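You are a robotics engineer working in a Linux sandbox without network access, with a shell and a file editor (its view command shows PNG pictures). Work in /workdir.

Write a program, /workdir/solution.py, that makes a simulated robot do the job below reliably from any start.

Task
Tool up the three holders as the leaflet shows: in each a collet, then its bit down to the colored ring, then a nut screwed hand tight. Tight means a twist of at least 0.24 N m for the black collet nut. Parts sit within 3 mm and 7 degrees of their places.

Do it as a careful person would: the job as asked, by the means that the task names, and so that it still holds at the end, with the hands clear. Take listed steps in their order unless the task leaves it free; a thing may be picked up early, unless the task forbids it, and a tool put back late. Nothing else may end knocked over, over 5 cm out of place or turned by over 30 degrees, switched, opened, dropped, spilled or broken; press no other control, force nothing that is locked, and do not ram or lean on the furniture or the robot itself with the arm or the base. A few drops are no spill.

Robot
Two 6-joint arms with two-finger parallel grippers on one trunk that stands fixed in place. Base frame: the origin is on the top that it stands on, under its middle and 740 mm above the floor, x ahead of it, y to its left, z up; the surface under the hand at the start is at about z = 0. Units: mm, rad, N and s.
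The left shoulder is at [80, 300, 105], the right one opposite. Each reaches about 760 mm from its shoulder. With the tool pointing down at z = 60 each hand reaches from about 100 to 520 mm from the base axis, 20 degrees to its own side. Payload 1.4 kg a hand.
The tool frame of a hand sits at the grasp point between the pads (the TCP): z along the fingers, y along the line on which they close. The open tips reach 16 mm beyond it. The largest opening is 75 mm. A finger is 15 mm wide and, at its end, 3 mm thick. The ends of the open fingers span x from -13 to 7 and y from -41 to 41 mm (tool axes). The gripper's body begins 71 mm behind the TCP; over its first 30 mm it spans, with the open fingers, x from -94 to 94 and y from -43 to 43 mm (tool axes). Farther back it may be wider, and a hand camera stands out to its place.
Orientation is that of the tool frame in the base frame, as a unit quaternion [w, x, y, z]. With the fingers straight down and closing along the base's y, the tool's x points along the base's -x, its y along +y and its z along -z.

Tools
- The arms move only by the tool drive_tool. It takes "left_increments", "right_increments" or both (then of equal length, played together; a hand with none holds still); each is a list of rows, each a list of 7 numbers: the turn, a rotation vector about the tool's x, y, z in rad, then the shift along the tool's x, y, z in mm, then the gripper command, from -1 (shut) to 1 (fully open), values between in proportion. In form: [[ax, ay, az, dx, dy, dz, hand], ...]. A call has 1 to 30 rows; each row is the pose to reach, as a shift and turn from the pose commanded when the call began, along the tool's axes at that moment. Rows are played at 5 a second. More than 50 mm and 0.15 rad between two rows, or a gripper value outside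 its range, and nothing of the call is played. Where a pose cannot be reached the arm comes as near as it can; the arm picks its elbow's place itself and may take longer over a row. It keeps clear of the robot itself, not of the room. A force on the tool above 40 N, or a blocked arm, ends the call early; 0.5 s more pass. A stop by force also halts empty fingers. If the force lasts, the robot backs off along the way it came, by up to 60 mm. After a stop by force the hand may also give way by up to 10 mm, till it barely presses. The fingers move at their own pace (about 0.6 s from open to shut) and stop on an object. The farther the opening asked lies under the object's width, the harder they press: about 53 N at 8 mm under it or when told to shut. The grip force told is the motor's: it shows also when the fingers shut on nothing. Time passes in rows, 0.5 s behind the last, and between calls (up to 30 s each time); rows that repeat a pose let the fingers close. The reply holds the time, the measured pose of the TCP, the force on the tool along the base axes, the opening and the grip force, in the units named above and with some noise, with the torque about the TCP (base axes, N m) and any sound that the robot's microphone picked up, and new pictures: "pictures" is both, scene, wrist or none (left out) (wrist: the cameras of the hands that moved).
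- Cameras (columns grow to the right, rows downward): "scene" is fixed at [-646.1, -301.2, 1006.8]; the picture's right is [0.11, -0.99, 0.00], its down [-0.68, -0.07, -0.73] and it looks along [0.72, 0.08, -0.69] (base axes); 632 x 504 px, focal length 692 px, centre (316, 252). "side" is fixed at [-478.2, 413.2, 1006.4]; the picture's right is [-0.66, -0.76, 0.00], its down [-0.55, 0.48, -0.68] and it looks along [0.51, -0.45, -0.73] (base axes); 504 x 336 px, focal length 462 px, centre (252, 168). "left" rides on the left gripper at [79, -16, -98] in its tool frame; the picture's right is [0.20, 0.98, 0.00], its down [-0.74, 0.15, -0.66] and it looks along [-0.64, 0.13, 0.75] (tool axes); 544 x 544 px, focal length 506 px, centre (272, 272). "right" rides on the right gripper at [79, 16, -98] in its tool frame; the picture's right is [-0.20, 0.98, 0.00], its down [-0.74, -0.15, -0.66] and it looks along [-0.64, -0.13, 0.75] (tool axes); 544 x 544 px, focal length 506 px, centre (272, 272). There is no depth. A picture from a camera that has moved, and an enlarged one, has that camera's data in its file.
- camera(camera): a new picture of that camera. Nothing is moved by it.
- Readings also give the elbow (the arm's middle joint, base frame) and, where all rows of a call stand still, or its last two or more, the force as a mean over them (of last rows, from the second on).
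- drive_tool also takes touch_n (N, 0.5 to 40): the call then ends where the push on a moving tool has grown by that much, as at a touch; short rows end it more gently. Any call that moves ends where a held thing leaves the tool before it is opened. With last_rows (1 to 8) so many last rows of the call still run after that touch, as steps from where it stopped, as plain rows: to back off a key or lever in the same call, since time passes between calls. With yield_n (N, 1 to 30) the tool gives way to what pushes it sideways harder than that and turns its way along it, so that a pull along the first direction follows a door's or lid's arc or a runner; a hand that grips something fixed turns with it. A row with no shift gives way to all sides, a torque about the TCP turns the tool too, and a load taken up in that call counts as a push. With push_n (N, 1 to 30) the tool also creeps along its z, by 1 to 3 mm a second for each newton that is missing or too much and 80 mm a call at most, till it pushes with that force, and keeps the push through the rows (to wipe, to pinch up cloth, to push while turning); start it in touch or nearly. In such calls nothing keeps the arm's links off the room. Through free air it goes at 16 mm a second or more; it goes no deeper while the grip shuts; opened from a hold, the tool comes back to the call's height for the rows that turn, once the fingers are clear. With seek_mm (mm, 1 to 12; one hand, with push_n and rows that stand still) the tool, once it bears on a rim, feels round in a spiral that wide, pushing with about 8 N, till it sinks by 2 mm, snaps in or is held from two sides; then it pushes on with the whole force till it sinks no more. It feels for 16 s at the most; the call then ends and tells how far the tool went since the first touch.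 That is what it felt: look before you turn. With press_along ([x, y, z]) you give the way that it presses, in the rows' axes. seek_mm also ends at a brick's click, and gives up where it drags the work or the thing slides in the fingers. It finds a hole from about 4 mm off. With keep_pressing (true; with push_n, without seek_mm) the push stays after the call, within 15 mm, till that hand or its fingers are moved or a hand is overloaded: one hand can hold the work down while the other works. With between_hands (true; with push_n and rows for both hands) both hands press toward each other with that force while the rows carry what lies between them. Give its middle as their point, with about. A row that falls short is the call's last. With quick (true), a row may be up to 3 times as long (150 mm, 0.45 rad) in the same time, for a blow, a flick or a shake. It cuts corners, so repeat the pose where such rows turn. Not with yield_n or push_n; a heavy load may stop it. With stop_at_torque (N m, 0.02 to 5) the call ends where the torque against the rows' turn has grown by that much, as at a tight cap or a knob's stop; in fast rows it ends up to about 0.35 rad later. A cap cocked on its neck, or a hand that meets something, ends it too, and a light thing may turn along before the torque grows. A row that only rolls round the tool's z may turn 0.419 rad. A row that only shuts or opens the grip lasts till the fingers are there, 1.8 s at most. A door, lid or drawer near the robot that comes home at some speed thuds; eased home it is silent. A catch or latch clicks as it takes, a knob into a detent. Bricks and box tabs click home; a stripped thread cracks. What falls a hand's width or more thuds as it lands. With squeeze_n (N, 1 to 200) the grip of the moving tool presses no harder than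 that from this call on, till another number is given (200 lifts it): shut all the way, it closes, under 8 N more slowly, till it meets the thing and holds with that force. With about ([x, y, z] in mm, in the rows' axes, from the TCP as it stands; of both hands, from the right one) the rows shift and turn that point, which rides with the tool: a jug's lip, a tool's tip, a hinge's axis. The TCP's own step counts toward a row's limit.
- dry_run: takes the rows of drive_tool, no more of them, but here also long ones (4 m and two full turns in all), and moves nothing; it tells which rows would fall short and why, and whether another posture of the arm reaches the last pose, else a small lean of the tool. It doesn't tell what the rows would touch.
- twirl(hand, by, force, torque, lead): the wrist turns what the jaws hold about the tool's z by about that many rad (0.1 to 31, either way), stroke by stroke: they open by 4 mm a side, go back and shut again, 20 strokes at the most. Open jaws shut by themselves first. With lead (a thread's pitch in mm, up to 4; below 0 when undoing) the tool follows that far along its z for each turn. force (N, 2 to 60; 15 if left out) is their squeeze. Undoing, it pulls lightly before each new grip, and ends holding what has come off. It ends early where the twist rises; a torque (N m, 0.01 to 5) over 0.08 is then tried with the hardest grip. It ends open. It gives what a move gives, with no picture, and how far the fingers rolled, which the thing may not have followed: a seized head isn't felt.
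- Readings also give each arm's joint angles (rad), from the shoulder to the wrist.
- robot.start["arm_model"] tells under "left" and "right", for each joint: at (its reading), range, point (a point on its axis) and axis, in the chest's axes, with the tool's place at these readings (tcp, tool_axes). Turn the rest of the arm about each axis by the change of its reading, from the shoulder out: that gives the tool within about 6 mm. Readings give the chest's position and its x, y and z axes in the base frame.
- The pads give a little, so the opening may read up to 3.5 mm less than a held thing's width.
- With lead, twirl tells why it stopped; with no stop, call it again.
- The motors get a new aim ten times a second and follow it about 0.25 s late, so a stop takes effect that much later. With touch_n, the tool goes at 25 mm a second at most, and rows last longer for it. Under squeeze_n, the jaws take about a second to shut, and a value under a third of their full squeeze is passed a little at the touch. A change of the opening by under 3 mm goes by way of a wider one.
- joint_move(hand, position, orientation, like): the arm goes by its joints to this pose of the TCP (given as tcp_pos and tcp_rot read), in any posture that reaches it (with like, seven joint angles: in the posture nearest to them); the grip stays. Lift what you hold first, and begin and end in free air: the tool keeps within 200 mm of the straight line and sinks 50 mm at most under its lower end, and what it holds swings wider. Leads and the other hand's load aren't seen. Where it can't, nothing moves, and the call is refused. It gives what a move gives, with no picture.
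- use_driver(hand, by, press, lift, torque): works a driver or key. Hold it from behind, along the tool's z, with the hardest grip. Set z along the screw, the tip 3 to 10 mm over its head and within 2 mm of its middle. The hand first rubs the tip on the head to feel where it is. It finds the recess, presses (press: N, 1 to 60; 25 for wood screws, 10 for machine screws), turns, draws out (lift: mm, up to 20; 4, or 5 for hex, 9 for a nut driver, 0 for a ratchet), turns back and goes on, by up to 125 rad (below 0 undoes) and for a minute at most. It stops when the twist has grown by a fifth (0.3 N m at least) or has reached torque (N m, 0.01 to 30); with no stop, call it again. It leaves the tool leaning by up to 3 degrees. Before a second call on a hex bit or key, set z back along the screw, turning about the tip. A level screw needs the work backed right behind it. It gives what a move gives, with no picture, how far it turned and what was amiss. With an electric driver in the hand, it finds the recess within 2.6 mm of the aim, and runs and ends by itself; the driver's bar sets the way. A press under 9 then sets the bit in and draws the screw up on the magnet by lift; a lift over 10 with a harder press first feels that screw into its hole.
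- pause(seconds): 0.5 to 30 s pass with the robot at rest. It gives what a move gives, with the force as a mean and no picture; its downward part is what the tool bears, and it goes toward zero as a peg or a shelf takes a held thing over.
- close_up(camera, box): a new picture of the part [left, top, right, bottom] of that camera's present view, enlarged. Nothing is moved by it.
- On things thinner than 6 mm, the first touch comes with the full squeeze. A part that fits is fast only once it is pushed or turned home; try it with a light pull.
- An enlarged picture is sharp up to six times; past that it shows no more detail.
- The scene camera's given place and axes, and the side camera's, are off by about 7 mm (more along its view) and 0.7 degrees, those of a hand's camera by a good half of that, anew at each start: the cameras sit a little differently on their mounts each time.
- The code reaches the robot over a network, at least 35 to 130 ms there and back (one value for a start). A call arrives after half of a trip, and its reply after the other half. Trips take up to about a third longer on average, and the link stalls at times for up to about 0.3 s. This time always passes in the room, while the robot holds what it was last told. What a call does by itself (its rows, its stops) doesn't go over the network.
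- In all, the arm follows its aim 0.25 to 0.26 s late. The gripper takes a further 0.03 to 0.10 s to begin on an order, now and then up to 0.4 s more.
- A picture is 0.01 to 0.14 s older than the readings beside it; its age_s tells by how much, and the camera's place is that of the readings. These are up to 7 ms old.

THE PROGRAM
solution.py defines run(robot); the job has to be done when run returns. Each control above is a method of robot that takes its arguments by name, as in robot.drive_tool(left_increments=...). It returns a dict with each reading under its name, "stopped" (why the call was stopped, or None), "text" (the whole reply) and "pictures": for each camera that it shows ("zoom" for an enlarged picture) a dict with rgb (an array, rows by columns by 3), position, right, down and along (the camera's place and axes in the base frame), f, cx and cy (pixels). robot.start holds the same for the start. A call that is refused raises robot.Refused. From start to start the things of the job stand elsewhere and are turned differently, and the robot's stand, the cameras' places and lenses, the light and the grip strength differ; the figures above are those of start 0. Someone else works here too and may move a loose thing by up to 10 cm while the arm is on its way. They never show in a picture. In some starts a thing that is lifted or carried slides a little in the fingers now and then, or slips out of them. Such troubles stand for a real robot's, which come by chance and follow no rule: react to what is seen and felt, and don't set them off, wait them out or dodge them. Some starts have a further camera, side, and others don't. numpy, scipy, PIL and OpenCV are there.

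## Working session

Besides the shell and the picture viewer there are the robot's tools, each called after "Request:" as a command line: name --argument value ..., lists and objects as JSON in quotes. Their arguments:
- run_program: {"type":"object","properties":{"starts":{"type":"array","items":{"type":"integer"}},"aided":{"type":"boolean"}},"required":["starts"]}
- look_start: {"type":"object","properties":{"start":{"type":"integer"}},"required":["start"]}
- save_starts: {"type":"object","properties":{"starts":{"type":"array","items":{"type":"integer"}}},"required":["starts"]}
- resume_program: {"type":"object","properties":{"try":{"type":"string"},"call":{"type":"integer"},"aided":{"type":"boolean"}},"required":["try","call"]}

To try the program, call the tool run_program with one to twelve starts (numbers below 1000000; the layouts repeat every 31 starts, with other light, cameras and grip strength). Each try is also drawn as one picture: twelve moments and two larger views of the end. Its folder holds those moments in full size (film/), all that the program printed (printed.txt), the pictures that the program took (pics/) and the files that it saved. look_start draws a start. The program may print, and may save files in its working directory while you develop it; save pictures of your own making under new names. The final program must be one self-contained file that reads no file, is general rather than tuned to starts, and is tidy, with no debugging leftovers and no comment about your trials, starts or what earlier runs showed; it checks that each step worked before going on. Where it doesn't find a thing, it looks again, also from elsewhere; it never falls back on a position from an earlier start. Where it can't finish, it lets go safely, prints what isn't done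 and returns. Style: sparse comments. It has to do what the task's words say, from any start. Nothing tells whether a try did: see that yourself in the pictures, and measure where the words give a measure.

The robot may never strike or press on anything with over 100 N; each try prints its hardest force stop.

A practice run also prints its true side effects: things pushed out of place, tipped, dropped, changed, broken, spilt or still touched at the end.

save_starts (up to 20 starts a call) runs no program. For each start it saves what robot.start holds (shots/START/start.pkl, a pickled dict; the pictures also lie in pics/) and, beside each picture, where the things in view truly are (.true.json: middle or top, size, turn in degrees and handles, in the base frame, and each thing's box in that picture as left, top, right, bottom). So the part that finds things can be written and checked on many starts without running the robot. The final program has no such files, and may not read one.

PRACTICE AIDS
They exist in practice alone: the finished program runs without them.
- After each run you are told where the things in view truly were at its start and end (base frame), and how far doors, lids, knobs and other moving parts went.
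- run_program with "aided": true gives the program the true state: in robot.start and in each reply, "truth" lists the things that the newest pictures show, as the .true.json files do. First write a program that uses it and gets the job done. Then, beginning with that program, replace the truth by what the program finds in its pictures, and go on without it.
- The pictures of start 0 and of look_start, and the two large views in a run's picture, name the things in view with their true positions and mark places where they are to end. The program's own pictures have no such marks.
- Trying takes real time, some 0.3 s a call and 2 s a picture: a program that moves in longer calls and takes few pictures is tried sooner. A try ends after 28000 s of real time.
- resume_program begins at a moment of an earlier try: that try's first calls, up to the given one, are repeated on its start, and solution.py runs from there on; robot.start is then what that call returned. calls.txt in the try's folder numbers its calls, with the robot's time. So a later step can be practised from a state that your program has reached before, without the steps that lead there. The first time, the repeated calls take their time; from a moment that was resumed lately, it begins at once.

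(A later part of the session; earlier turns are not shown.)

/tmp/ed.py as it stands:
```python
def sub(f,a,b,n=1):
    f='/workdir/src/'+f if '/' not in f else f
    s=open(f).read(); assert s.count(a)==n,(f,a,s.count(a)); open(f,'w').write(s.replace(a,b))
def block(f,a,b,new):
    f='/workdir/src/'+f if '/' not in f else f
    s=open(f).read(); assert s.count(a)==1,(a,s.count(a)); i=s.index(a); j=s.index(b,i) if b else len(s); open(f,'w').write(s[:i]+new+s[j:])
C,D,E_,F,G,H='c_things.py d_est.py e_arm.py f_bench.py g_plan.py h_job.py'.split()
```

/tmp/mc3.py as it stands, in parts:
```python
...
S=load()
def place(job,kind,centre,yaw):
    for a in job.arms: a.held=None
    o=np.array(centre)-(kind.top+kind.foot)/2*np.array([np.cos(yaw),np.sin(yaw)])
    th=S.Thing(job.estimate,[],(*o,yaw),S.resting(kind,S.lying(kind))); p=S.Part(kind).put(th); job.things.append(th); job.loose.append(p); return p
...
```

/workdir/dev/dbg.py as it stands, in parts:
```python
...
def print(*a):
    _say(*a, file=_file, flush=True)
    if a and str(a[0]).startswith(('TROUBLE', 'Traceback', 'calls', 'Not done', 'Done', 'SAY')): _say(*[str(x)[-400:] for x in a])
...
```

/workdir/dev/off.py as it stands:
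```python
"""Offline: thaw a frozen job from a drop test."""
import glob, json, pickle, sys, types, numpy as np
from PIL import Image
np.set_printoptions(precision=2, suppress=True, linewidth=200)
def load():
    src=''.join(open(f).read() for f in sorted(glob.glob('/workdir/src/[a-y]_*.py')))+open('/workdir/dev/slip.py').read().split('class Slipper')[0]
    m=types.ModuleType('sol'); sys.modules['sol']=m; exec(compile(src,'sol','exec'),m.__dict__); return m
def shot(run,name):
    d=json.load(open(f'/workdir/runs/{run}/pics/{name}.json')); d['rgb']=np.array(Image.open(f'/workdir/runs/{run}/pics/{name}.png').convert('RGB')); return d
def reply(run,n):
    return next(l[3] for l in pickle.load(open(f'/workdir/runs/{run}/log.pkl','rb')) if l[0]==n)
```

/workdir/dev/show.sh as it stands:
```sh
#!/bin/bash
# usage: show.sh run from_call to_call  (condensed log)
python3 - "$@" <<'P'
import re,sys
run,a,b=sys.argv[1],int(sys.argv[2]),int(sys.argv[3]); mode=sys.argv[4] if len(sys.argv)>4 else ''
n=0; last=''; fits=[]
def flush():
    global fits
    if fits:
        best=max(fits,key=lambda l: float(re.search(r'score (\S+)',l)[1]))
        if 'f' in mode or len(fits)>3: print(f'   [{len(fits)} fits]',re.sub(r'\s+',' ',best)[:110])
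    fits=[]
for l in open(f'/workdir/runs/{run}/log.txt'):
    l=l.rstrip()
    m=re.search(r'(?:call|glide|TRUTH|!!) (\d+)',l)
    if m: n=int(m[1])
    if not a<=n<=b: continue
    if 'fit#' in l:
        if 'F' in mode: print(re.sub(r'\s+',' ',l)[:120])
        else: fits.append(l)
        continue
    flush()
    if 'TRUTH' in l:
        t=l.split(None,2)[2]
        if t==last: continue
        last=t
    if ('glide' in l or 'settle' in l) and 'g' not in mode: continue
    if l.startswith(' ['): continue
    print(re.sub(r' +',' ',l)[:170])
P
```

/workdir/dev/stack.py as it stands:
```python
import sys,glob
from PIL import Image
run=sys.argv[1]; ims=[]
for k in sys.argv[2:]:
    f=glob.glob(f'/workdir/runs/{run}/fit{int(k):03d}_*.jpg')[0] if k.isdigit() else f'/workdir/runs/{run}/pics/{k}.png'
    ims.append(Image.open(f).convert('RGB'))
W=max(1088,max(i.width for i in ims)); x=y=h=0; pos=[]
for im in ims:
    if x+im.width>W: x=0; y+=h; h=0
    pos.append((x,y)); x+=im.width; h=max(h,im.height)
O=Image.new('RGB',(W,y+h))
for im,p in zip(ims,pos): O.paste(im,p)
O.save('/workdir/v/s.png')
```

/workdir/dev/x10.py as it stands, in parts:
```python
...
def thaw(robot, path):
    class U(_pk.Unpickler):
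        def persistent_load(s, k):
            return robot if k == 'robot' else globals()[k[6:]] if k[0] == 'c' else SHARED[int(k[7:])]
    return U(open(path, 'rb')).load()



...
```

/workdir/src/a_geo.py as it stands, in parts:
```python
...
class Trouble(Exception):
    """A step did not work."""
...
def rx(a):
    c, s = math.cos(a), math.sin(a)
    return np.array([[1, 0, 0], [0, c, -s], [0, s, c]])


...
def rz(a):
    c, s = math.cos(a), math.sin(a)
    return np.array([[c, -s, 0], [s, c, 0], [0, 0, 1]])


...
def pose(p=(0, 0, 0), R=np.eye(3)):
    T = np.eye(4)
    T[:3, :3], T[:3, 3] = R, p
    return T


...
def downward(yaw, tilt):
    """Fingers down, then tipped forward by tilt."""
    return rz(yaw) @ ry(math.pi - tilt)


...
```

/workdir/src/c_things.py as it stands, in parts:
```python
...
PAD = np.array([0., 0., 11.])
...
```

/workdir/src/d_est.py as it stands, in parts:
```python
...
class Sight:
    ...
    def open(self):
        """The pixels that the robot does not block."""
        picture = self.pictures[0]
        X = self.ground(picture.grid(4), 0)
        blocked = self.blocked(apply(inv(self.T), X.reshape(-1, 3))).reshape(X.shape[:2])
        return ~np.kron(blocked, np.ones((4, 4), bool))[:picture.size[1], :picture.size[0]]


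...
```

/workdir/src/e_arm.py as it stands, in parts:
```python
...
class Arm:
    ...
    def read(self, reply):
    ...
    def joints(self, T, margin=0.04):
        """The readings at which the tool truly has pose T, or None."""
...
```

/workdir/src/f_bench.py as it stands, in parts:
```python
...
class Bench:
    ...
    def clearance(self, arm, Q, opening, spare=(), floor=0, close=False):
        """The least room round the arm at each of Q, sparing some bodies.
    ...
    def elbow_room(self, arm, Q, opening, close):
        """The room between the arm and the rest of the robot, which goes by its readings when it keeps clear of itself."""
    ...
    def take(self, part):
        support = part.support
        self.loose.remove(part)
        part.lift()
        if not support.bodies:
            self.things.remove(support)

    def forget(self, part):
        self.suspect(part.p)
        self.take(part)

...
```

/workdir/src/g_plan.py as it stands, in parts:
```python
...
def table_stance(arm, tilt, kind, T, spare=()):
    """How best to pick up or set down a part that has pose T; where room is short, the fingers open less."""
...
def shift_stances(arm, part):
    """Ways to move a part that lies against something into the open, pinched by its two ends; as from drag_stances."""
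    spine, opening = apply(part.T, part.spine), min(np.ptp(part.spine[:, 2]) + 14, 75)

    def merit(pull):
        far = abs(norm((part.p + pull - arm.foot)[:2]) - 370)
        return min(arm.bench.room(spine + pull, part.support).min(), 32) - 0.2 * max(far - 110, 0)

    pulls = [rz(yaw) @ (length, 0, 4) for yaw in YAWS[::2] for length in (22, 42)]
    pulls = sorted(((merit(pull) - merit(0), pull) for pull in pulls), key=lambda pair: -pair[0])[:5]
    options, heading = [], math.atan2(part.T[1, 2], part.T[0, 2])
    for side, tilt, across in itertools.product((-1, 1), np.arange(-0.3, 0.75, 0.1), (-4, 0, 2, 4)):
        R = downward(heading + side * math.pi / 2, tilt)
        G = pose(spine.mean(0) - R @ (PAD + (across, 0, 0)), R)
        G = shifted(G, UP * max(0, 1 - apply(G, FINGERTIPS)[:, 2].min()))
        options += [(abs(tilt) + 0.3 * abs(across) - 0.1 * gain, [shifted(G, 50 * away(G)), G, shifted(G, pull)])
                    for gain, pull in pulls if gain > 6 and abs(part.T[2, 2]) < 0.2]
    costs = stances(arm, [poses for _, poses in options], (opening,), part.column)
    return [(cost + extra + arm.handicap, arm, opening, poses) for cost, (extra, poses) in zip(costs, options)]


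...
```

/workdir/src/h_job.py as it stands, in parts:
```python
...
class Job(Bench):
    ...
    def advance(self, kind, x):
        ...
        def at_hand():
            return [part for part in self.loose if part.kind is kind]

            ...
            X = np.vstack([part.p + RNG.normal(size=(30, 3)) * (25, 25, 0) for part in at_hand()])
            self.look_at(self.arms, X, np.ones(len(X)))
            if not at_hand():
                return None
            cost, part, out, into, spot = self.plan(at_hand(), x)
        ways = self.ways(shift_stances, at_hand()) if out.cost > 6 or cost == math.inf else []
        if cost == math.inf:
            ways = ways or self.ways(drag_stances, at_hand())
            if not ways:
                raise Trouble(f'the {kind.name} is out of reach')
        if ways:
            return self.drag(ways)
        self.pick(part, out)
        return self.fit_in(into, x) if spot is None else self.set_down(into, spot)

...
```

View /workdir/v/s.png

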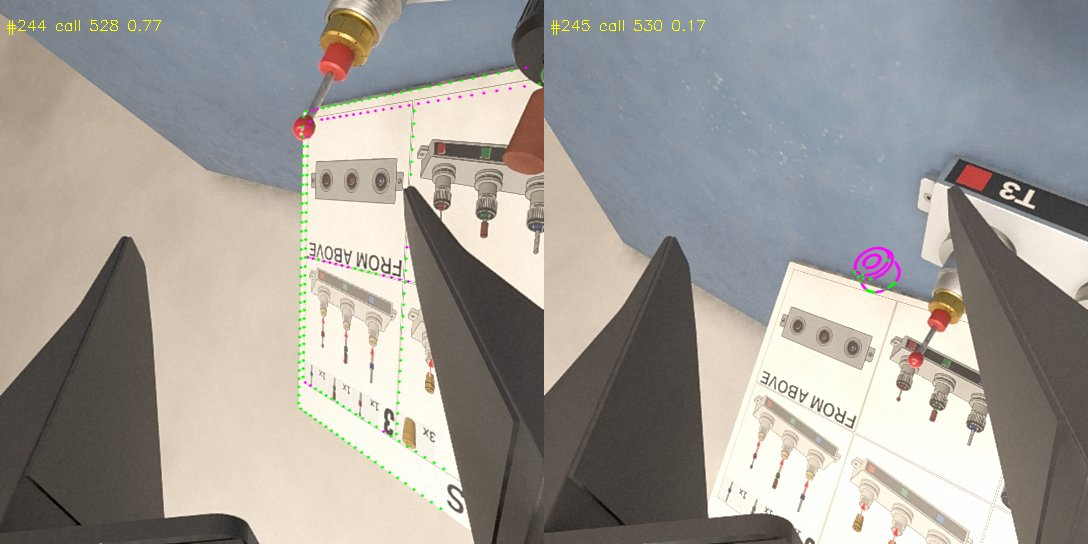

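```bash
cd /workdir && PYTHONPATH=/tmp python3 - <<'E'
from ed import *
sub(H,"""            if not ways:
                raise Trouble(f'the {kind.name} is out of reach')""","""            if not ways:
                for part in at_hand():
                    if part.support not in (self.stand, self.rack):
                        self.forget(part)
                raise Trouble(f'the {kind.name} is out of reach')""")
sub(G,"itertools.product((-1, 1), np.arange(-0.3, 0.75, 0.1), (-4, 0, 2, 4)):","itertools.product((-1, 1), np.arange(-0.8, 0.75, 0.1), (-2, -1, 0, 1, 2)):")
sub(G,"R @ (PAD + (across, 0, 0)), R)","R @ (PAD + (across * part.kind.width / 6, 0, 0)), R)")
sub(G,"abs(tilt) + 0.3 * abs(across)","abs(tilt) + 0.6 * abs(across)")
E
cat > /tmp/mc5.py <<'E'
exec(open('/tmp/mc3.py').read().split('for f,kind')[0])
job=S.thaw(object(),'/workdir/runs/026_start16/job374.pkl'); k=S.NUT
arm=job.arms[0]
for xy,yaw in (((98,-238),82),((98,-300),90),((98,-370),95),((110,-215),60),((100,-190),30),((60,-190),0),((98,238),90),((55,-20),70),((130,-260),90)):
  out=[]
  for u in (0,1.2,2.4):
    job.unrest=u
    p=place(job,k,xy,np.radians(yaw))
    a=min(S.table_stance(h,t,k,p.T,p.column).cost for h in job.arms for t in S.TILTS)
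    W=sorted([w for h in job.arms for w in S.shift_stances(h,p)],key=lambda w:w[0])
    out.append(f'{a:.1f} '+(f'{W[0][0]:.1f} {W[0][1].name} {np.degrees(np.arccos(-W[0][3][1][2,2])):.0f}' if W else '-'))
    job.take(p)
  print(xy,yaw,out)
E
python3 /tmp/mc5.py
```

```text
(98, -238) 82 ['inf inf right 46', 'inf inf right 46', 'inf inf right 46']
(98, -300) 90 ['inf inf right 46', 'inf inf right 46', 'inf inf right 46']
(98, -370) 95 ['inf inf right 46', 'inf inf right 46', 'inf inf right 46']
(110, -215) 60 ['inf inf right 46', 'inf inf right 46', 'inf inf right 46']
(100, -190) 30 ['5.1 inf right 46', '5.4 inf right 46', '5.7 inf right 46']
(60, -190) 0 ['inf inf right 46', 'inf inf right 46', 'inf inf right 46']
(98, 238) 90 ['inf inf right 46', 'inf inf right 46', 'inf inf right 46']
(55, -20) 70 ['inf -', 'inf -', 'inf -']
(130, -260) 90 ['inf inf right 46', 'inf 6.6 right 34', 'inf 6.6 right 34']
```

```bash
cd /workdir && cat > /tmp/mc6.py <<'E'
exec(open('/tmp/mc3.py').read().split('for f,kind')[0])
job=S.thaw(object(),'/workdir/runs/026_start16/job374.pkl'); k=S.NUT
rng=np.random.default_rng(0)
for xy,yaw in (((98,-238),82),((98,-300),90),((98,-370),95),((110,-215),60)):
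  p=place(job,k,xy,np.radians(yaw)); c=p.p
  for arm in job.arms:
    rows=[];Q=[]
    for i in range(6000):
        h=np.radians(yaw)+rng.choice([-1,1])*np.pi/2+rng.uniform(-.5,.5); t=rng.uniform(-1.1,1.1); roll=rng.uniform(-.5,.5)
        R=S.downward(h,t)@S.rx(roll); a=rng.uniform(0,6.28); off=S.rz(np.radians(yaw))@np.array([0,np.cos(a),np.sin(a)])*13
        G=S.pose(c+off-R@(0,0,14),R); q=arm.joints(G,.04)
        if q is not None: Q.append(q); rows.append((round(np.degrees(t)),round(np.degrees(h)),round(roll,2),off.round()))
    if not Q: print(xy,arm.name,'none'); continue
    cl=job.clearance(arm,np.array(Q),30,p.column,close=True); i=cl.argmax()
    print(xy,arm.name,len(Q),cl[i].round(1),rows[i],job.elbow_room(arm,Q[i],30,True).round(1))
  job.take(p)
E
python3 /tmp/mc6.py
```

```text
(98, -238) right 3771 3.4 (-36, -19, 0.45, array([13., -2.,  0.])) [1.7]
(98, -238) left 1860 -12.3 (-1, 0, 0.47, array([13., -2.,  1.])) [-6.2]
(98, -300) right 2903 -24.7 (-62, 2, 0.07, array([12., -0.,  5.])) [-12.4]
(98, -300) left 851 -47.4 (-16, -1, 0.48, array([10., -0., -9.])) [-23.7]
(98, -370) right 3475 0.6 (-33, 11, -0.28, array([13.,  1.,  2.])) [0.3]
(98, -370) left 39 -60.2 (-28, 23, 0.47, array([ 8.,  1., 10.])) [-30.1]
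(110, -215) right 4188 21.8 (-10, -5, 0.46, array([11., -6.,  3.])) [10.9]
(110, -215) left 1712 11.8 (41, 168, -0.35, array([11., -6.,  0.])) [5.9]
```

```bash
cd /workdir && dev/show.sh 037_start74 266 272 F | head -24; python3 dev/stack.py 037_start74 111 112 | tail -1
```

```text
 fit#111 call 270 nb=10 score 0.77 n 1193 moved [ 0.35 0.38 -0.76] [-0.02 -0.01 -0.01] |u| 0.8
 fit#112 call 270 nb=1 score 0.68 n 227 moved [-0.99 0.64 -1.81] [0.15 0.48 0.02] |u| 2.0
 fit#113 call 271 nb=1 score 0.18 n 121 moved [-9.13 14.88 0.77] [ 0.1 -0.08 -0.23] |u| 4.4
 fit#114 call 271 nb=1 score 0.19 n 101 moved [-10.69 -6.72 -2.25] [ 0.04 -0.04 -0.12] |u| 3.2
 fit#115 call 271 nb=1 score 0.20 n 92 moved [-6.95 -0.52 -0.03] [ 0.5 4.22 -1.28] |u| 1.8
 fit#116 call 271 nb=1 score 0.18 n 97 moved [ 0.1 -2.68 -0.11] [-0.17 -2.78 0.88] |u| 0.8
 fit#117 call 271 nb=1 score 0.17 n 100 moved [ 2.52 13.11 1.38] [ 2.73 13.91 -5.27] |u| 3.8
 fit#118 call 271 nb=1 score 0.18 n 99 moved [-4.16 -0.54 -1.3 ] [ 2.42 19.86 -6.87] |u| 2.7
 fit#119 call 271 nb=1 score 0.66 n 139 moved [-3.68 -0.02 -0.37] [ 0.08 0.7 -0.22] |u| 0.9
 fit#120 call 271 nb=1 score 0.21 n 98 moved [-4.5 8.18 0.74] [ -3.24 -29.42 8.84] |u| 4.3
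 fit#121 call 271 nb=1 score 0.18 n 142 moved [-5.07 -1.85 -0.43] [-0.93 -0.09 -0.66] |u| 1.4
 fit#122 call 271 nb=1 score 0.12 n 174 moved [-10.19 7.65 1.29] [ 0.41 -5.38 1.83] |u| 3.3
 fit#123 call 271 nb=1 score 0.15 n 140 moved [-5.49 -1.82 -0.69] [-2.25 -2.14 1.54] |u| 1.8
 fit#124 call 271 nb=1 score 0.33 n 128 moved [-5.7 0.41 -3.41] [ 2.75 23.93 -7.77] |u| 3.4
 fit#125 call 271 nb=1 score 0.69 n 136 moved [-6.55 0.15 -0.61] [-0.31 -2.77 0.9 ] |u| 1.7
 fit#126 call 271 nb=1 score 0.18 n 99 moved [-5.95 -0.51 -0.73] [ -2.4 -21.86 8.07] |u| 3.2
PLAN nut -85 0.6356358364499488 0.3561187459396179 [396.93 -82.12 10.5 ] [0. 0. 1.] right [31. 72. 48.] None
> pick call 271 t 438
```

View /workdir/v/s.png

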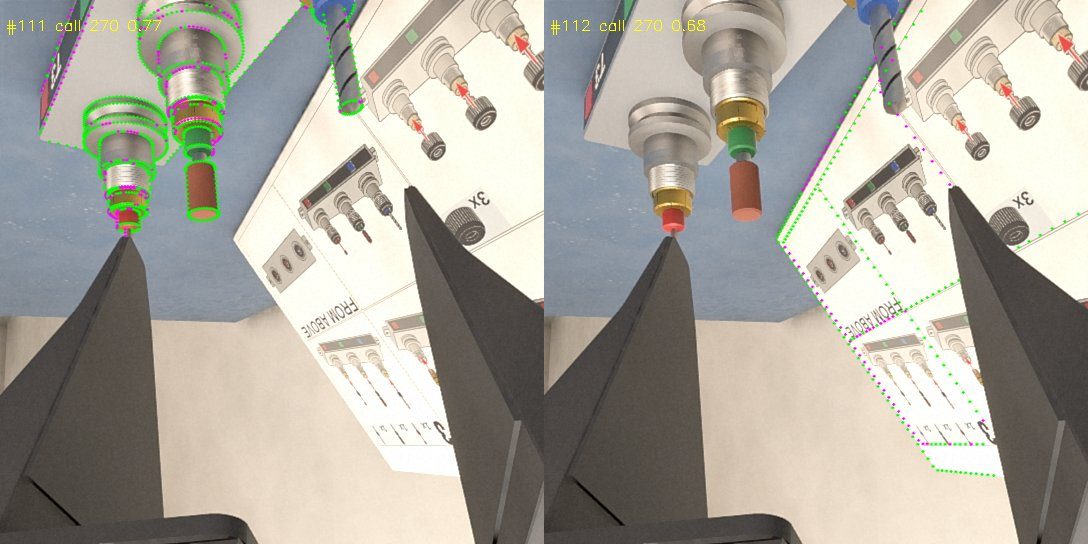

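```bash
cd /workdir && cat final.sh && ./final.sh && wc -l solution.py && awk 'length>120 {print FILENAME": "FNR": "length}' solution.py && grep -n "print(" solution.py && grep -n "open(\|pickle\|json\|imwrite\|truth" solution.py; python3 -m pyflakes solution.py 2>/dev/null | head
```

```text
#!/bin/bash
cd /workdir; cat src/[a-y]_*.py > solution.py; python3 -m py_compile solution.py
2082 solution.py
solution.py: 676: 121
solution.py: 860: 124
solution.py: 878: 123
solution.py: 908: 122
solution.py: 915: 121
solution.py: 922: 125
solution.py: 944: 122
solution.py: 949: 125
solution.py: 1118: 123
solution.py: 1159: 121
solution.py: 1188: 125
solution.py: 1271: 121
solution.py: 1404: 121
solution.py: 1424: 124
solution.py: 1465: 121
solution.py: 1471: 122
solution.py: 1475: 122
solution.py: 1702: 124
solution.py: 2052: 121
2052:                    print(f'Not done: the {part.kind.name} of holder {HOLDER_X.index(x) + 1} does not show in its place')
2073:                print(f'Not done: holder {number} lacks', ', '.join(lacking), reason)
2081:        print('Not done:', trouble)
695:    def open(self):
```

```bash
cd /workdir && cat src/h_job.py
```

```text
# ---------------------------------------------------------------- the job

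def done(stop):
    if stop:
        raise Trouble(stop)


class Job(Bench):

    def __init__(self, robot):
        super().__init__(robot)
        self.tight, self.troubles, self.busy = set(), {}, self.arms[0]

    # ---- getting about and looking

    def move(self, arm, goal, opening=None, look=True):
        """Takes an arm through the air to joint positions; the fingers open as it starts, but close only at its end."""
        opening = arm.opening if opening is None else opening
        wide = max(arm.opening, opening)
        corners = route(arm, goal, max(wide, arm.gap))
        way = [q for a, b in zip(corners, corners[1:]) for q in [*np.linspace(a, b, 2 + int(travel(a, b) / 32))[1:], b]]
        self.busy = arm
        done(arm.follow(way, opening=wide, look=look and wide == opening))
        if wide > opening:
            done(arm.grip(opening, look=look))

    def park(self, arm, shunned=MAST):
        place = resting_place(arm, shunned)
        if travel(arm.q, place) > 40:
            self.move(arm, place, look=False)
        arm.at_work = False

    def go(self, arm, goal, opening=None):
        """Like move, with the other arm out of the way first."""
        X, radii = arm.spheres(np.linspace(arm.q, goal, 12), 75)
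        if arm.other.at_work or (gaps(X, arm.other.outline()[3:]) - radii).min() < 110:
            try:
                self.park(arm.other, np.c_[X[-1], radii])
            except Trouble:
                self.withdraw(arm.other)
        arm.at_work = True
        self.move(arm, goal, opening)

    def withdraw(self, arm):
        """Takes a hand out from among the things."""
        for _ in range(5):
            if self.clearance(arm, arm.q, arm.gap)[0] > 8:
                break
            with suppress(Trouble):
                arm.glide(shifted(arm.tool, 20 * (UP if arm.held else away(arm.tool))), 5)

    def look_at(self, arms, X, worth):
        """Takes a hand to where its camera shows most of some points, and takes in what it shows."""
        views = [view for arm in arms for view in viewpoints(arm, X, worth * (1 if arm.side > 0 else 0.4))]
        for _, arm, q in sorted(views, key=lambda view: -view[0]):
            with suppress(Trouble):
                self.go(arm, q, 75)
                return self.review(arm.sight())

    def search(self, found, views=10):
        """Looks from one place after another until found() holds."""
        for view in range(views):
            if view % 3 == 1 and not found():
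                for camera in self.cameras:
                    self.review(camera.sight())
            if found():
                break
            middle = self.rack.T[:3, 3] if self.rack else (350, 0, 0)
            worth = self.unseen * np.exp(-(norm(CELLS - middle, axis=1) / 420) ** 2)
            if self.leaflet:
                worth *= apply(inv(self.leaflet.T), CELLS)[:, 1] < 0
            likely = np.argsort(-worth)[:450]
            self.look_at(self.arms if view > 3 else self.arms[:1], CELLS[likely], worth[likely])
        return found()

    def acquaint(self, arm):
        """Shows an arm the rack, which tells how far off its readings are."""
        for view in range(4):
            if arm in self.rack.seen_by and (self.order or view == 3):
                return
            self.look_at([arm], apply(self.rack.T, RACK_VIEW), RNG.uniform(0.5, 1, len(RACK_VIEW)))
        if arm not in self.rack.seen_by:
            arm.handicap += 5
            raise Trouble('the hand does not see the rack')

    def locate(self, sight, part):
        """A part's pose as a sight shows it, or shows the things that hide it."""
        T = sight.find(part.support, part.body.at + part.middle)
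        if T is None and self.hides(apply(part.T, part.spine), sight.T[:3, 3], part.support).mean() > 0.5:
            self.refit(sight)
            return part.T
        if T is None:
            if part.support not in (self.stand, self.rack):
                self.forget(part)
            self.seek(sight)
            raise Trouble(f'the {part.kind.name} is not where it was')
        return shifted(part.T, apply(T, part.body.at + part.middle) - part.p)

    def aim(self, sight, x):
        """The foot of a holder's axis, as a sight shows the holder and what is in it."""
        height = min(self.top(x), 100)
        T = sight.find(self.rack, (x, 0, height - 10), 0.45)
        if T is None:
            raise Trouble('the rack does not show')
        fit = sight.fit_near(self.stack(x)[-2:], T, (x, 0, height), (0.7, 0.7, 0.7, 0.003, 0.003, 0.003), self.rack)
        return apply(sight.T @ fit.T if fit.score > 0.5 and fit.count > 60 else T, (x, 0, height)) - UP * height

    def measure(self, arm, part):
        """The height of a part in a holder, or None if it does not show."""
        x, sight = int(part.body.at[0]), arm.sight()
        sight.zoom(apply(self.rack.T, [(x, 0, 50), (x, 0, self.top(x) + 8)]), 70)
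        pivot = part.body.at + UP * min(part.kind.top, 21 if part.kind.foot else 31)
        T = sight.find(self.rack, (x, 0, 60), 0.4)
        if T is None:
            return None
        into = np.kron(np.eye(2), inv(sight.T)[:3, :3])
        others = [body for body in self.rack.bodies if body is not part.body]

        def covered(Y):
            X = apply(sight.T, Y)
            return sight.covered(X, self.rack) | hidden(others, apply(inv(T), X), apply(inv(T), sight.T[:3, 3]))

        fit = sight.fit([part.body], inv(sight.T) @ T, pivot, into @ np.diag([0.4, 0.4, 4, 0.01, 0.01, 0.001]), covered)
        return (apply(inv(T) @ sight.T @ fit.T, pivot) - pivot + part.body.at)[2] if fit.score > 0.45 else None

    def survey(self, arm, part, low, high):
        """Measures a part, again from other sides for as long as it does not show at the expected height."""
        x, heights = part.body.at[0], [self.measure(arm, part)]
        while len(heights) < 3 and not (heights[-1] and low < heights[-1] < high):
            X = apply(self.rack.T, [(x + dx, dy, z) for dx in (-30, 30) for dy in (-30, 30) for z in (40, 120)])
            self.look_at([arm], X, RNG.uniform(0.5, 1, len(X)))
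            heights.append(self.measure(arm, part))
        return next((height for height in reversed(heights) if height), None)

    def confirm(self, arm, x):
        """Keeps a part on the books as fitted only if it shows at its place."""
        kind = self.fitted[x][-1].kind
        low, high = (NUT_TIGHT if kind is NUT else kind.seat) - 2, kind.seat + (3.5 if kind is NUT else 1.5)
        height = self.survey(arm, self.fitted[x][-1], low, high)
        if height and low < height < high:
            return self.fitted[x][-1].put(self.rack, (x, 0, height if kind is NUT else kind.seat))
        part = self.fitted[x].pop()
        self.loose.append(part.put(self.rack, (x, 0, height or kind.seat)))
        if not height or height < low:
            self.fallen.add(kind)
            self.forget(part)
        raise Trouble(f'the {kind.name} does not sit in its place')

    # ---- choosing what to do

    def spots(self, kind, pitches, count):
        """Poses in which a part could rest at free places on the table."""
        X = CELLS[self.bare & (norm(CELLS - self.rack.T[:3, 3], axis=1) < 330)]
        X = X[(norm(X[:, None] - CELLS[~self.bare], axis=2).min(1) > 40) & (self.room(X) > 55)]
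        return [pose(spot * (1, 1, 0), rz(RNG.uniform(0, 6.28))) @ resting(kind, pitch)
                for spot in RNG.permutation(X)[:count] for pitch in pitches]

    def plan(self, parts, x):
        """The best part to take to a holder, how to pick it up, and how and where to put it down."""
        kind, ways = parts[0].kind, list(itertools.product(self.arms, TILTS))
        into = [holder_stance(arm, tilt, kind, x) for arm, tilt in ways]
        outs = {part: [table_stance(arm, tilt, kind, part.T, part.column) for arm, tilt in ways] for part in parts}
        plans = [(a.cost + b.cost, part, a, b, None) for part in parts for a, b in zip(outs[part], into)]
        if min(plan[0] for plan in plans) > 4 and any(out.cost < math.inf for part in parts for out in outs[part]):
            pitches = [0] * (not kind.foot) + [lying(kind)] * 3 * any(part.T[2, 2] < 0.9 or kind.foot for part in parts)
            for spot in self.spots(kind, pitches, 16):
                there = [table_stance(arm, tilt, kind, spot) for arm, tilt in ways]
                onward = 3 + min(a.cost + b.cost for a, b in zip(there, into))
                plans += [(a.cost + b.cost + onward, part, a, b, spot) for part in parts for a, b in zip(outs[part], there)]
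        return min(plans, key=lambda plan: plan[0])

    # ---- handling the parts

    def approach(self, arm, part, hover, opening):
        """Takes a hand over a part, and gives that part as it shows from there, with its pose."""
        self.acquaint(arm)
        self.go(arm, arm.reach(hover), opening)
        sight, kind, axis = arm.sight(), part.kind, part.T[:3, 2]
        self.seek_parts(sight)
        if kind in self.fallen and part in self.loose and part.support not in (self.stand, self.rack):
            part = self.examine(sight, kind, part.p) or part
        if part not in self.loose or part.T[:3, 2] @ axis < 0.9:
            raise Trouble(f'the {kind.name} lies otherwise than it seemed to')
        return part, self.locate(sight, part)

    def pick(self, part, stance):
        arm, kind = stance.arm, part.kind
        hold = partial(grasp, kind, yaw=stance.yaw, tilt=stance.tilt)
        back = away(hold(part.T))
        part, T = self.approach(arm, part, shifted(hold(part.T), 70 * back), stance.opening)
        done(arm.glide(shifted(hold(T), 28 * back), look=True))
        T = self.locate(arm.sight(), part)
        G = hold(T)
        above = arm.frames(arm.raised(arm.reach(G), 12))[-1]
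        for _ in range(2):
            done(arm.glide(above, 6))
            arm.settle(above, PAD, 1.5, 3, 6)
            done(arm.lower((arm.tool - G)[2, 3] - 1))
            if arm.settle(G, PAD, 1.5, 1.3, 6) or norm(apply(arm.tool - G, PAD)) < 3:
                break
        part.in_hand, part.tilt = inv(arm.tool) @ T, stance.tilt
        part.in_hand[1, 3] -= apply(part.in_hand, UP * (kind.low + 5))[1]
        done(arm.grip(0))
        if not -4.5 < arm.gap - kind.width < 2.5:
            part.failures += 1
            if part.support is not self.stand or part.failures > 1:
                self.fallen.add(kind)
                self.forget(part)
            raise Trouble(f'the fingers missed the {kind.name}')
        self.take(part)
        arm.held, part.gripped, part.failures = part, arm.gap, 0
        done(arm.follow(arm.line(shifted(arm.tool, lift(kind, T)), 4), relax=False))
        done(arm.glide(shifted(G, 70 * back)))

    def ways(self, planner, parts):
        return [(*way, part) for arm in self.arms for part in parts for way in planner(arm, part) if way[0] < math.inf]

    def drag(self, ways):
        """Draws a part along the table to where a grip reaches it."""
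        _, arm, opening, poses, part = min(ways, key=lambda way: way[0])
        planned, axis = part.p, part.T[:2, 2]
        part, T = self.approach(arm, part, poses[0], opening)
        swing = wrap(math.atan2(T[1, 2], T[0, 2]) - math.atan2(axis[1], axis[0])) if norm(axis) > 0.5 else 0
        hover, start, end = (shifted(about(planned, rz(swing)) @ G, apply(T, part.middle) - planned) for G in poses)
        above = arm.frames(arm.raised(arm.reach(start), 11))[-1]
        done(arm.glide(above, 6))
        arm.settle(above, PAD, 1.5, 3, 6)
        done(arm.lower((arm.tool - start)[2, 3] + (0 if opening else 8)))
        self.forget(part)
        if opening:
            arm.settle(start, PAD, 2, 1.3, 5)
            done(arm.grip(0))
            done(arm.glide(end, 6))
            done(arm.grip(opening))
        else:
            done(arm.follow([arm.raised(q, -50) for q in arm.line(end, 4, start)]))
        done(arm.glide(shifted(end, hover[:3, 3] - start[:3, 3] + 10 * UP), 6, look=True))
        self.review(arm.sight())

    def carrying(self, stance, T):
        """The tool's pose at which the held part has the origin and the axis of pose T."""
        R, in_hand = T[:3, :3] @ downward(stance.yaw, stance.tilt), stance.arm.held.in_hand
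        R = between(R @ in_hand[:3, 2], T[:3, 2]) @ R
        return pose(T[:3, 3] - R @ in_hand[:3, 3], R)

    def release(self, arm, support, at=(0, 0, 0)):
        part, arm.held = arm.held, None
        part.put(support, at)
        done(arm.grip(part.kind.width + 14))
        done(arm.glide(shifted(arm.tool, 45 * away(arm.tool)), 8, look=True))

    def set_down(self, stance, T):
        arm, part = stance.arm, stance.arm.held
        G = self.carrying(stance, T)
        self.go(arm, arm.reach(shifted(G, 45 * away(G))))
        with suppress(Trouble):
            arm.inspect(arm.sight())
        G = shifted(self.carrying(stance, T), 10 * UP)
        done(arm.glide(G, 8))
        arm.settle(G, PAD, 3, 2, 4)
        done(arm.lower((arm.tool - G)[2, 3] + 14))
        support = Thing(self.estimate, [], (*T[:2, 3], 0), pose(UP * T[2, 3], T[:3, :3]), 4)
        self.things.append(support)
        self.loose.append(part)
        self.release(arm, support)
        if part.kind.foot:
            self.fallen.add(part.kind)
        self.locate(arm.sight(), part)

    def put_aside(self, arm):
        """Sets the held part down wherever there is room."""
        part = arm.held
        spots = self.spots(part.kind, (0, lying(part.kind), math.pi), 25)
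        options = [(table_stance(arm, part.tilt, part.kind, T), T) for T in spots]
        stance, T = min(options, key=lambda option: option[0].cost, default=(None, None))
        if not stance or stance.cost == math.inf:
            raise Trouble(f'there is no room for the {part.kind.name}')
        self.set_down(stance, T)

    def insert(self, stance, x):
        """Lowers the held part into a holder, and gives the foot of that holder's axis."""
        arm, kind, top = stance.arm, stance.arm.held.kind, self.top(x)
        foot = apply(self.rack.T, (x, 0, 0))
        # The heights at which an edge of the part has to find its way past another.
        gates = [top - kind.lead] + [COLLET.seat + COLLET.top] * (kind is NUT)

        def at(height):
            return self.carrying(stance, pose(foot + UP * height))

        def lead():
            return apply(arm.held.in_hand, UP * kind.lead)

        def offset():
            return apply(arm.tool, lead()) - foot - UP * kind.lead

        def line_up(height):
            if abs(offset()[2] - height) > 3:
                done(arm.glide(at(height), 4))
            arm.settle(at(height), lead(), kind.play)

        def passes(gate):
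            if offset()[2] > gate - 3:
                line_up(gate + 2.5)
            for _ in range(2):
                if offset()[2] > gate - 3:
                    done(arm.lower(offset()[2] - gate + 4.5, 0.018))
            return offset()[2] < gate - 3

        hovers = [at(top - kind.foot + extra) for extra in (20, 15, 10, 7)]
        self.go(arm, arm.reach(next((T for T in hovers if arm.joints(T) is not None), hovers[-1])))
        misses = 0
        for _ in range(10):
            sight = arm.sight()
            sight.zoom([foot + UP * 62, apply(arm.tool @ arm.held.in_hand, UP * kind.top) + UP * 8], 70)
            arm.inspect(sight)
            tips = apply(inv(arm.held.in_hand), FINGERTIPS)[:, 2].min()
            seat = kind.seat if kind is NUT else max(kind.seat, top - tips)
            if seat > kind.seat + 10:
                arm.held.failures += 3
                raise Trouble(f'the {kind.name} is held too low')
            foot = self.aim(sight, x)
            if stance.tilt > FLAT_VIEW:
                foot += unit((foot - sight.T[:3, 3]) * (1, 1, 0)) * 1.4 * ((misses + 1) // 2) * (-1) ** misses
            else:
                foot += rz(2.4 * misses) @ (kind.play * max(misses - 1, 0) ** 0.5, 0, 0)
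            if abs(offset()[2] - gates[0] - 3) > 3 or not misses and norm(offset()[:2]) > 3 * kind.play:
                line_up(gates[0] + 3)
                continue
            if all(passes(gate) for gate in gates):
                if kind is NUT:
                    if offset()[2] > seat + 3:
                        line_up(min(offset()[2], seat + 5))
                    done(arm.lower(offset()[2] - seat + 3, 0.015))
                else:
                    done(arm.glide(at(seat - 3), 3))
                if offset()[2] < seat + 3.5:
                    return foot
            misses += 1
            done(arm.glide(at(gates[0] + 4), 3))
        raise Trouble(f'the {kind.name} does not go in')

    def fit_in(self, stance, x):
        arm, part = stance.arm, stance.arm.held
        foot = self.insert(stance, x)
        if part.kind is NUT:
            self.stroke(arm, [self.carrying(stance, pose(foot + UP * (NUT.seat - 3), rz(-angle)))
                              for angle in np.arange(0.12, 1.3 if abs(stance.tilt) < 0.3 else 0.55, 0.12)])
        self.fitted[x].append(part)
        self.release(arm, self.rack, (x, 0, part.kind.seat))
        self.confirm(arm, x)

    def stroke(self, arm, poses):
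        """Turns the gripped nut through some poses; gives the angle turned, and whether the nut is tight."""
        start, twists = arm.tool, []
        way = list(itertools.takewhile(lambda q: q is not None, (arm.joints(T, 0.02) for T in poses)))
        stop = arm.follow(way or [arm.q], relax=False, stop_at_torque=0.4)
        if stop and 'torque' in stop:
            here, axis = arm.tool, apply(arm.tool, PAD)
            for lead in np.arange(0.08, 0.6, 0.06):
                q = arm.joints(about(axis, rz(-lead)) @ here, 0.01)
                if q is None or twists and (twists[-1] > 0.8 or sum(twist > 0.65 for twist in twists) > 2):
                    break
                done(arm.play([q] * 3))
                twists.append(arm.moment[2])
        else:
            done(stop)
        angle = wrap(-rotvec(arm.tool[:3, :3] @ start[:3, :3].T)[2] - 2) + 2
        return angle, max(twists, default=0) > 0.8 or sum(twist > 0.65 for twist in twists) > 2

    def screw(self, x):
        """Turns a nut stroke by stroke till it is tight."""
        ranges = {hand: stroke_range(hand, x) for hand in self.arms}
        arm = max(self.arms, key=lambda hand: ranges[hand][0] * (2 if hand is self.busy else 1))
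        merit, tilt, yaws = ranges[arm]
        if not merit:
            raise Trouble('there is no room to turn the nut')
        self.acquaint(arm)
        nut, foot, turned = self.fitted[x][-1], apply(self.rack.T, (x, 0, 0)), 0

        def at(yaw, sunk=0.):
            height = max(NUT_TIGHT, nut.body.at[2] - PITCH * turned / math.tau)
            return grasp(NUT, pose(foot + UP * (height - sunk)), yaw, tilt)

        self.go(arm, arm.reach(shifted(at(yaws[0]), 35 * away(at(yaws[0])))), 54)
        foot = self.aim(arm.sight(), x)
        done(arm.glide(at(yaws[0]), 6))
        while True:
            arm.settle(at(yaws[0]), PAD, 2, 2.5, 4)
            done(arm.grip(0))
            if not -4.5 < arm.gap - NUT.width < 2.5:
                raise Trouble('the fingers missed the nut')
            angle, tight = self.stroke(arm, [at(yaw, 2) for yaw in yaws[1:]])
            turned += max(angle, 0.2)
            done(arm.grip(54))
            if tight or turned > 6 * math.tau:
                break
            back = (arm.joints(at(yaw), -0.02) for yaw in yaws[::-1] if yaw >= yaws[0] - max(angle, 0) - 0.01)
            done(arm.follow([q for q in back if q is not None] or [arm.q]))
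        done(arm.glide(shifted(arm.tool, 45 * away(arm.tool)), 8, look=True))
        nut.put(self.rack, (x, 0, NUT_TIGHT))
        height = self.survey(arm, nut, NUT_TIGHT - 2, NUT_TIGHT + 1.5)
        if height and height > NUT_TIGHT + 1.5:
            nut.put(self.rack, (x, 0, height))
            raise Trouble('the nut has not gone down')
        if not tight:
            raise Trouble('the nut does not come tight')
        self.tight.add(x)

    # ---- the whole

    def advance(self, kind, x):
        """One step towards having a part fast in a holder."""
        if len(self.fitted[x]) == 3:
            return self.screw(x)
        if self.busy.held:
            self.busy.held.failures += 1
            into = holder_stance(self.busy, self.busy.held.tilt, kind, x)
            hopeless = into.cost == math.inf or self.busy.held.failures > 2
            return self.put_aside(self.busy) if hopeless else self.fit_in(into, x)

        def at_hand():
            return [part for part in self.loose if part.kind is kind]

        self.search(lambda: self.count(kind) >= kind.number, 4)
        if not self.search(at_hand, 6):
            self.fallen.add(kind)
            self.unseen[:] = 1
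            if not self.search(at_hand, 6):
                self.unrest += 2
                raise Trouble(f'no {kind.name} is to be found')
        cost, part, out, into, spot = self.plan(at_hand(), x)
        if cost == math.inf:
            X = np.vstack([part.p + RNG.normal(size=(30, 3)) * (25, 25, 0) for part in at_hand()])
            self.look_at(self.arms, X, np.ones(len(X)))
            if not at_hand():
                return None
            cost, part, out, into, spot = self.plan(at_hand(), x)
        ways = self.ways(shift_stances, at_hand()) if out.cost > 6 or cost == math.inf else []
        if cost == math.inf:
            ways = ways or self.ways(drag_stances, at_hand())
            if not ways:
                for part in at_hand():
                    if part.support not in (self.stand, self.rack):
                        self.forget(part)
                raise Trouble(f'the {kind.name} is out of reach')
        if ways:
            return self.drag(ways)
        self.pick(part, out)
        return self.fit_in(into, x) if spot is None else self.set_down(into, spot)

    def recover(self, x):
        """Frees the hand after trouble, and looks where a part that it lost has gone."""
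        arm, part = self.busy, self.busy.held
        with suppress(Trouble):
            arm.grip(0 if part else min(max(arm.gap + 16, arm.opening), 75))
        over_holder = norm((arm.tool[:3, 3] - apply(self.rack.T, (x, 0, 0)))[:2]) < 45
        if arm.slipped and arm.gap > 1.5 and not over_holder:
            part.gripped, part.failures = arm.gap, 3
        if not arm.slipped:
            return self.withdraw(arm)
        arm.held = None
        self.fallen.add(part.kind)
        self.suspect(arm.tool[:3, 3])
        arm.grip(part.kind.width + 14)
        self.withdraw(arm)
        arm.grip(75, look=True)
        self.review(arm.sight())
        if over_holder and self.count(part.kind) < part.kind.number:
            self.fitted[x].append(part.put(self.rack, (x, 0, part.kind.seat)))
            self.confirm(arm, x)

    def complete(self, kind, x, finished):
        self.unrest = 0
        for _ in range(24):
            try:
                self.advance(kind, x)
            except (Trouble, self.robot.Refused) as trouble:
                self.troubles[x] = trouble
                self.unrest += 0.4
                with suppress(Trouble):
                    self.recover(x)
            if finished() or self.unrest > 4.5:
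                break
        self.let_go()

    def let_go(self):
        for _ in range(3):
            if self.busy.held:
                try:
                    self.put_aside(self.busy)
                except Trouble:
                    self.withdraw(self.busy)

    def take_stock(self):
        for camera in self.cameras:
            self.seek(camera.sight(self.robot.start['pictures'][camera.name]))
        for arm in self.arms:
            self.review(arm.sight())
        if not self.search(lambda: self.leaflet, 3):
            raise Trouble('the leaflet does not stand clear of the work')
        if not self.search(lambda: self.rack):
            raise Trouble('the rack is not to be found')
        self.acquaint(self.arms[0])
        if not self.search(lambda: self.stand):
            raise Trouble('the bits are not to be found')
        # A low empty tray goes with the stand; the fingers only have to keep off it.
        tray = self.stand.T[:3, 3] - 100 * self.rack.T[:3, 1]
        self.things.append(Thing(self.estimate, [TRAY], (*tray[:2], self.estimate[self.rack][2])))
        self.search(lambda: self.count(COLLET) + self.count(NUT) >= 6, 5)

    def look_over(self):
        """Checks at the end that the bits and nuts are still in their places."""
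        if self.tight:
            self.look_at([self.busy], apply(self.rack.T, RACK_VIEW), np.ones(len(RACK_VIEW)))
        for x in sorted(self.tight):
            for part in self.fitted[x][1:]:
                low, high = part.body.at[2] - 2.5, part.body.at[2] + 2.5
                if not low < (self.survey(self.busy, part, low, high) or 0) < high:
                    print(f'Not done: the {part.kind.name} of holder {HOLDER_X.index(x) + 1} does not show in its place')

    def work(self):
        self.take_stock()
        # The second round takes up steps that failed while other parts were still in the way.
        for stage in 2 * (0, 1, 2):
            for x, colour in zip(HOLDER_X, self.order or COLOURS):
                if min(len(self.fitted[x]), 2) == stage and x not in self.tight and not self.busy.held:
                    self.complete((COLLET, BITS[colour], NUT)[stage], x,
                                  lambda: x in self.tight if stage == 2 else len(self.fitted[x]) > stage)
        self.look_over()

    def finish(self):
        for arm in self.arms:
            if arm.at_work:
                with suppress(Trouble):
                    self.park(arm)
        for number, x in enumerate(HOLDER_X, 1):
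            if x not in self.tight:
                lacking = ('its collet', 'its bit', 'its nut', 'the tightening of its nut')[len(self.fitted[x]):]
                reason = f'({self.troubles[x]})' if x in self.troubles else ''
                print(f'Not done: holder {number} lacks', ', '.join(lacking), reason)


def run(robot):
    job = Job(robot)
    try:
        job.work()
    except (Trouble, robot.Refused) as trouble:
        print('Not done:', trouble)
    job.finish()
```

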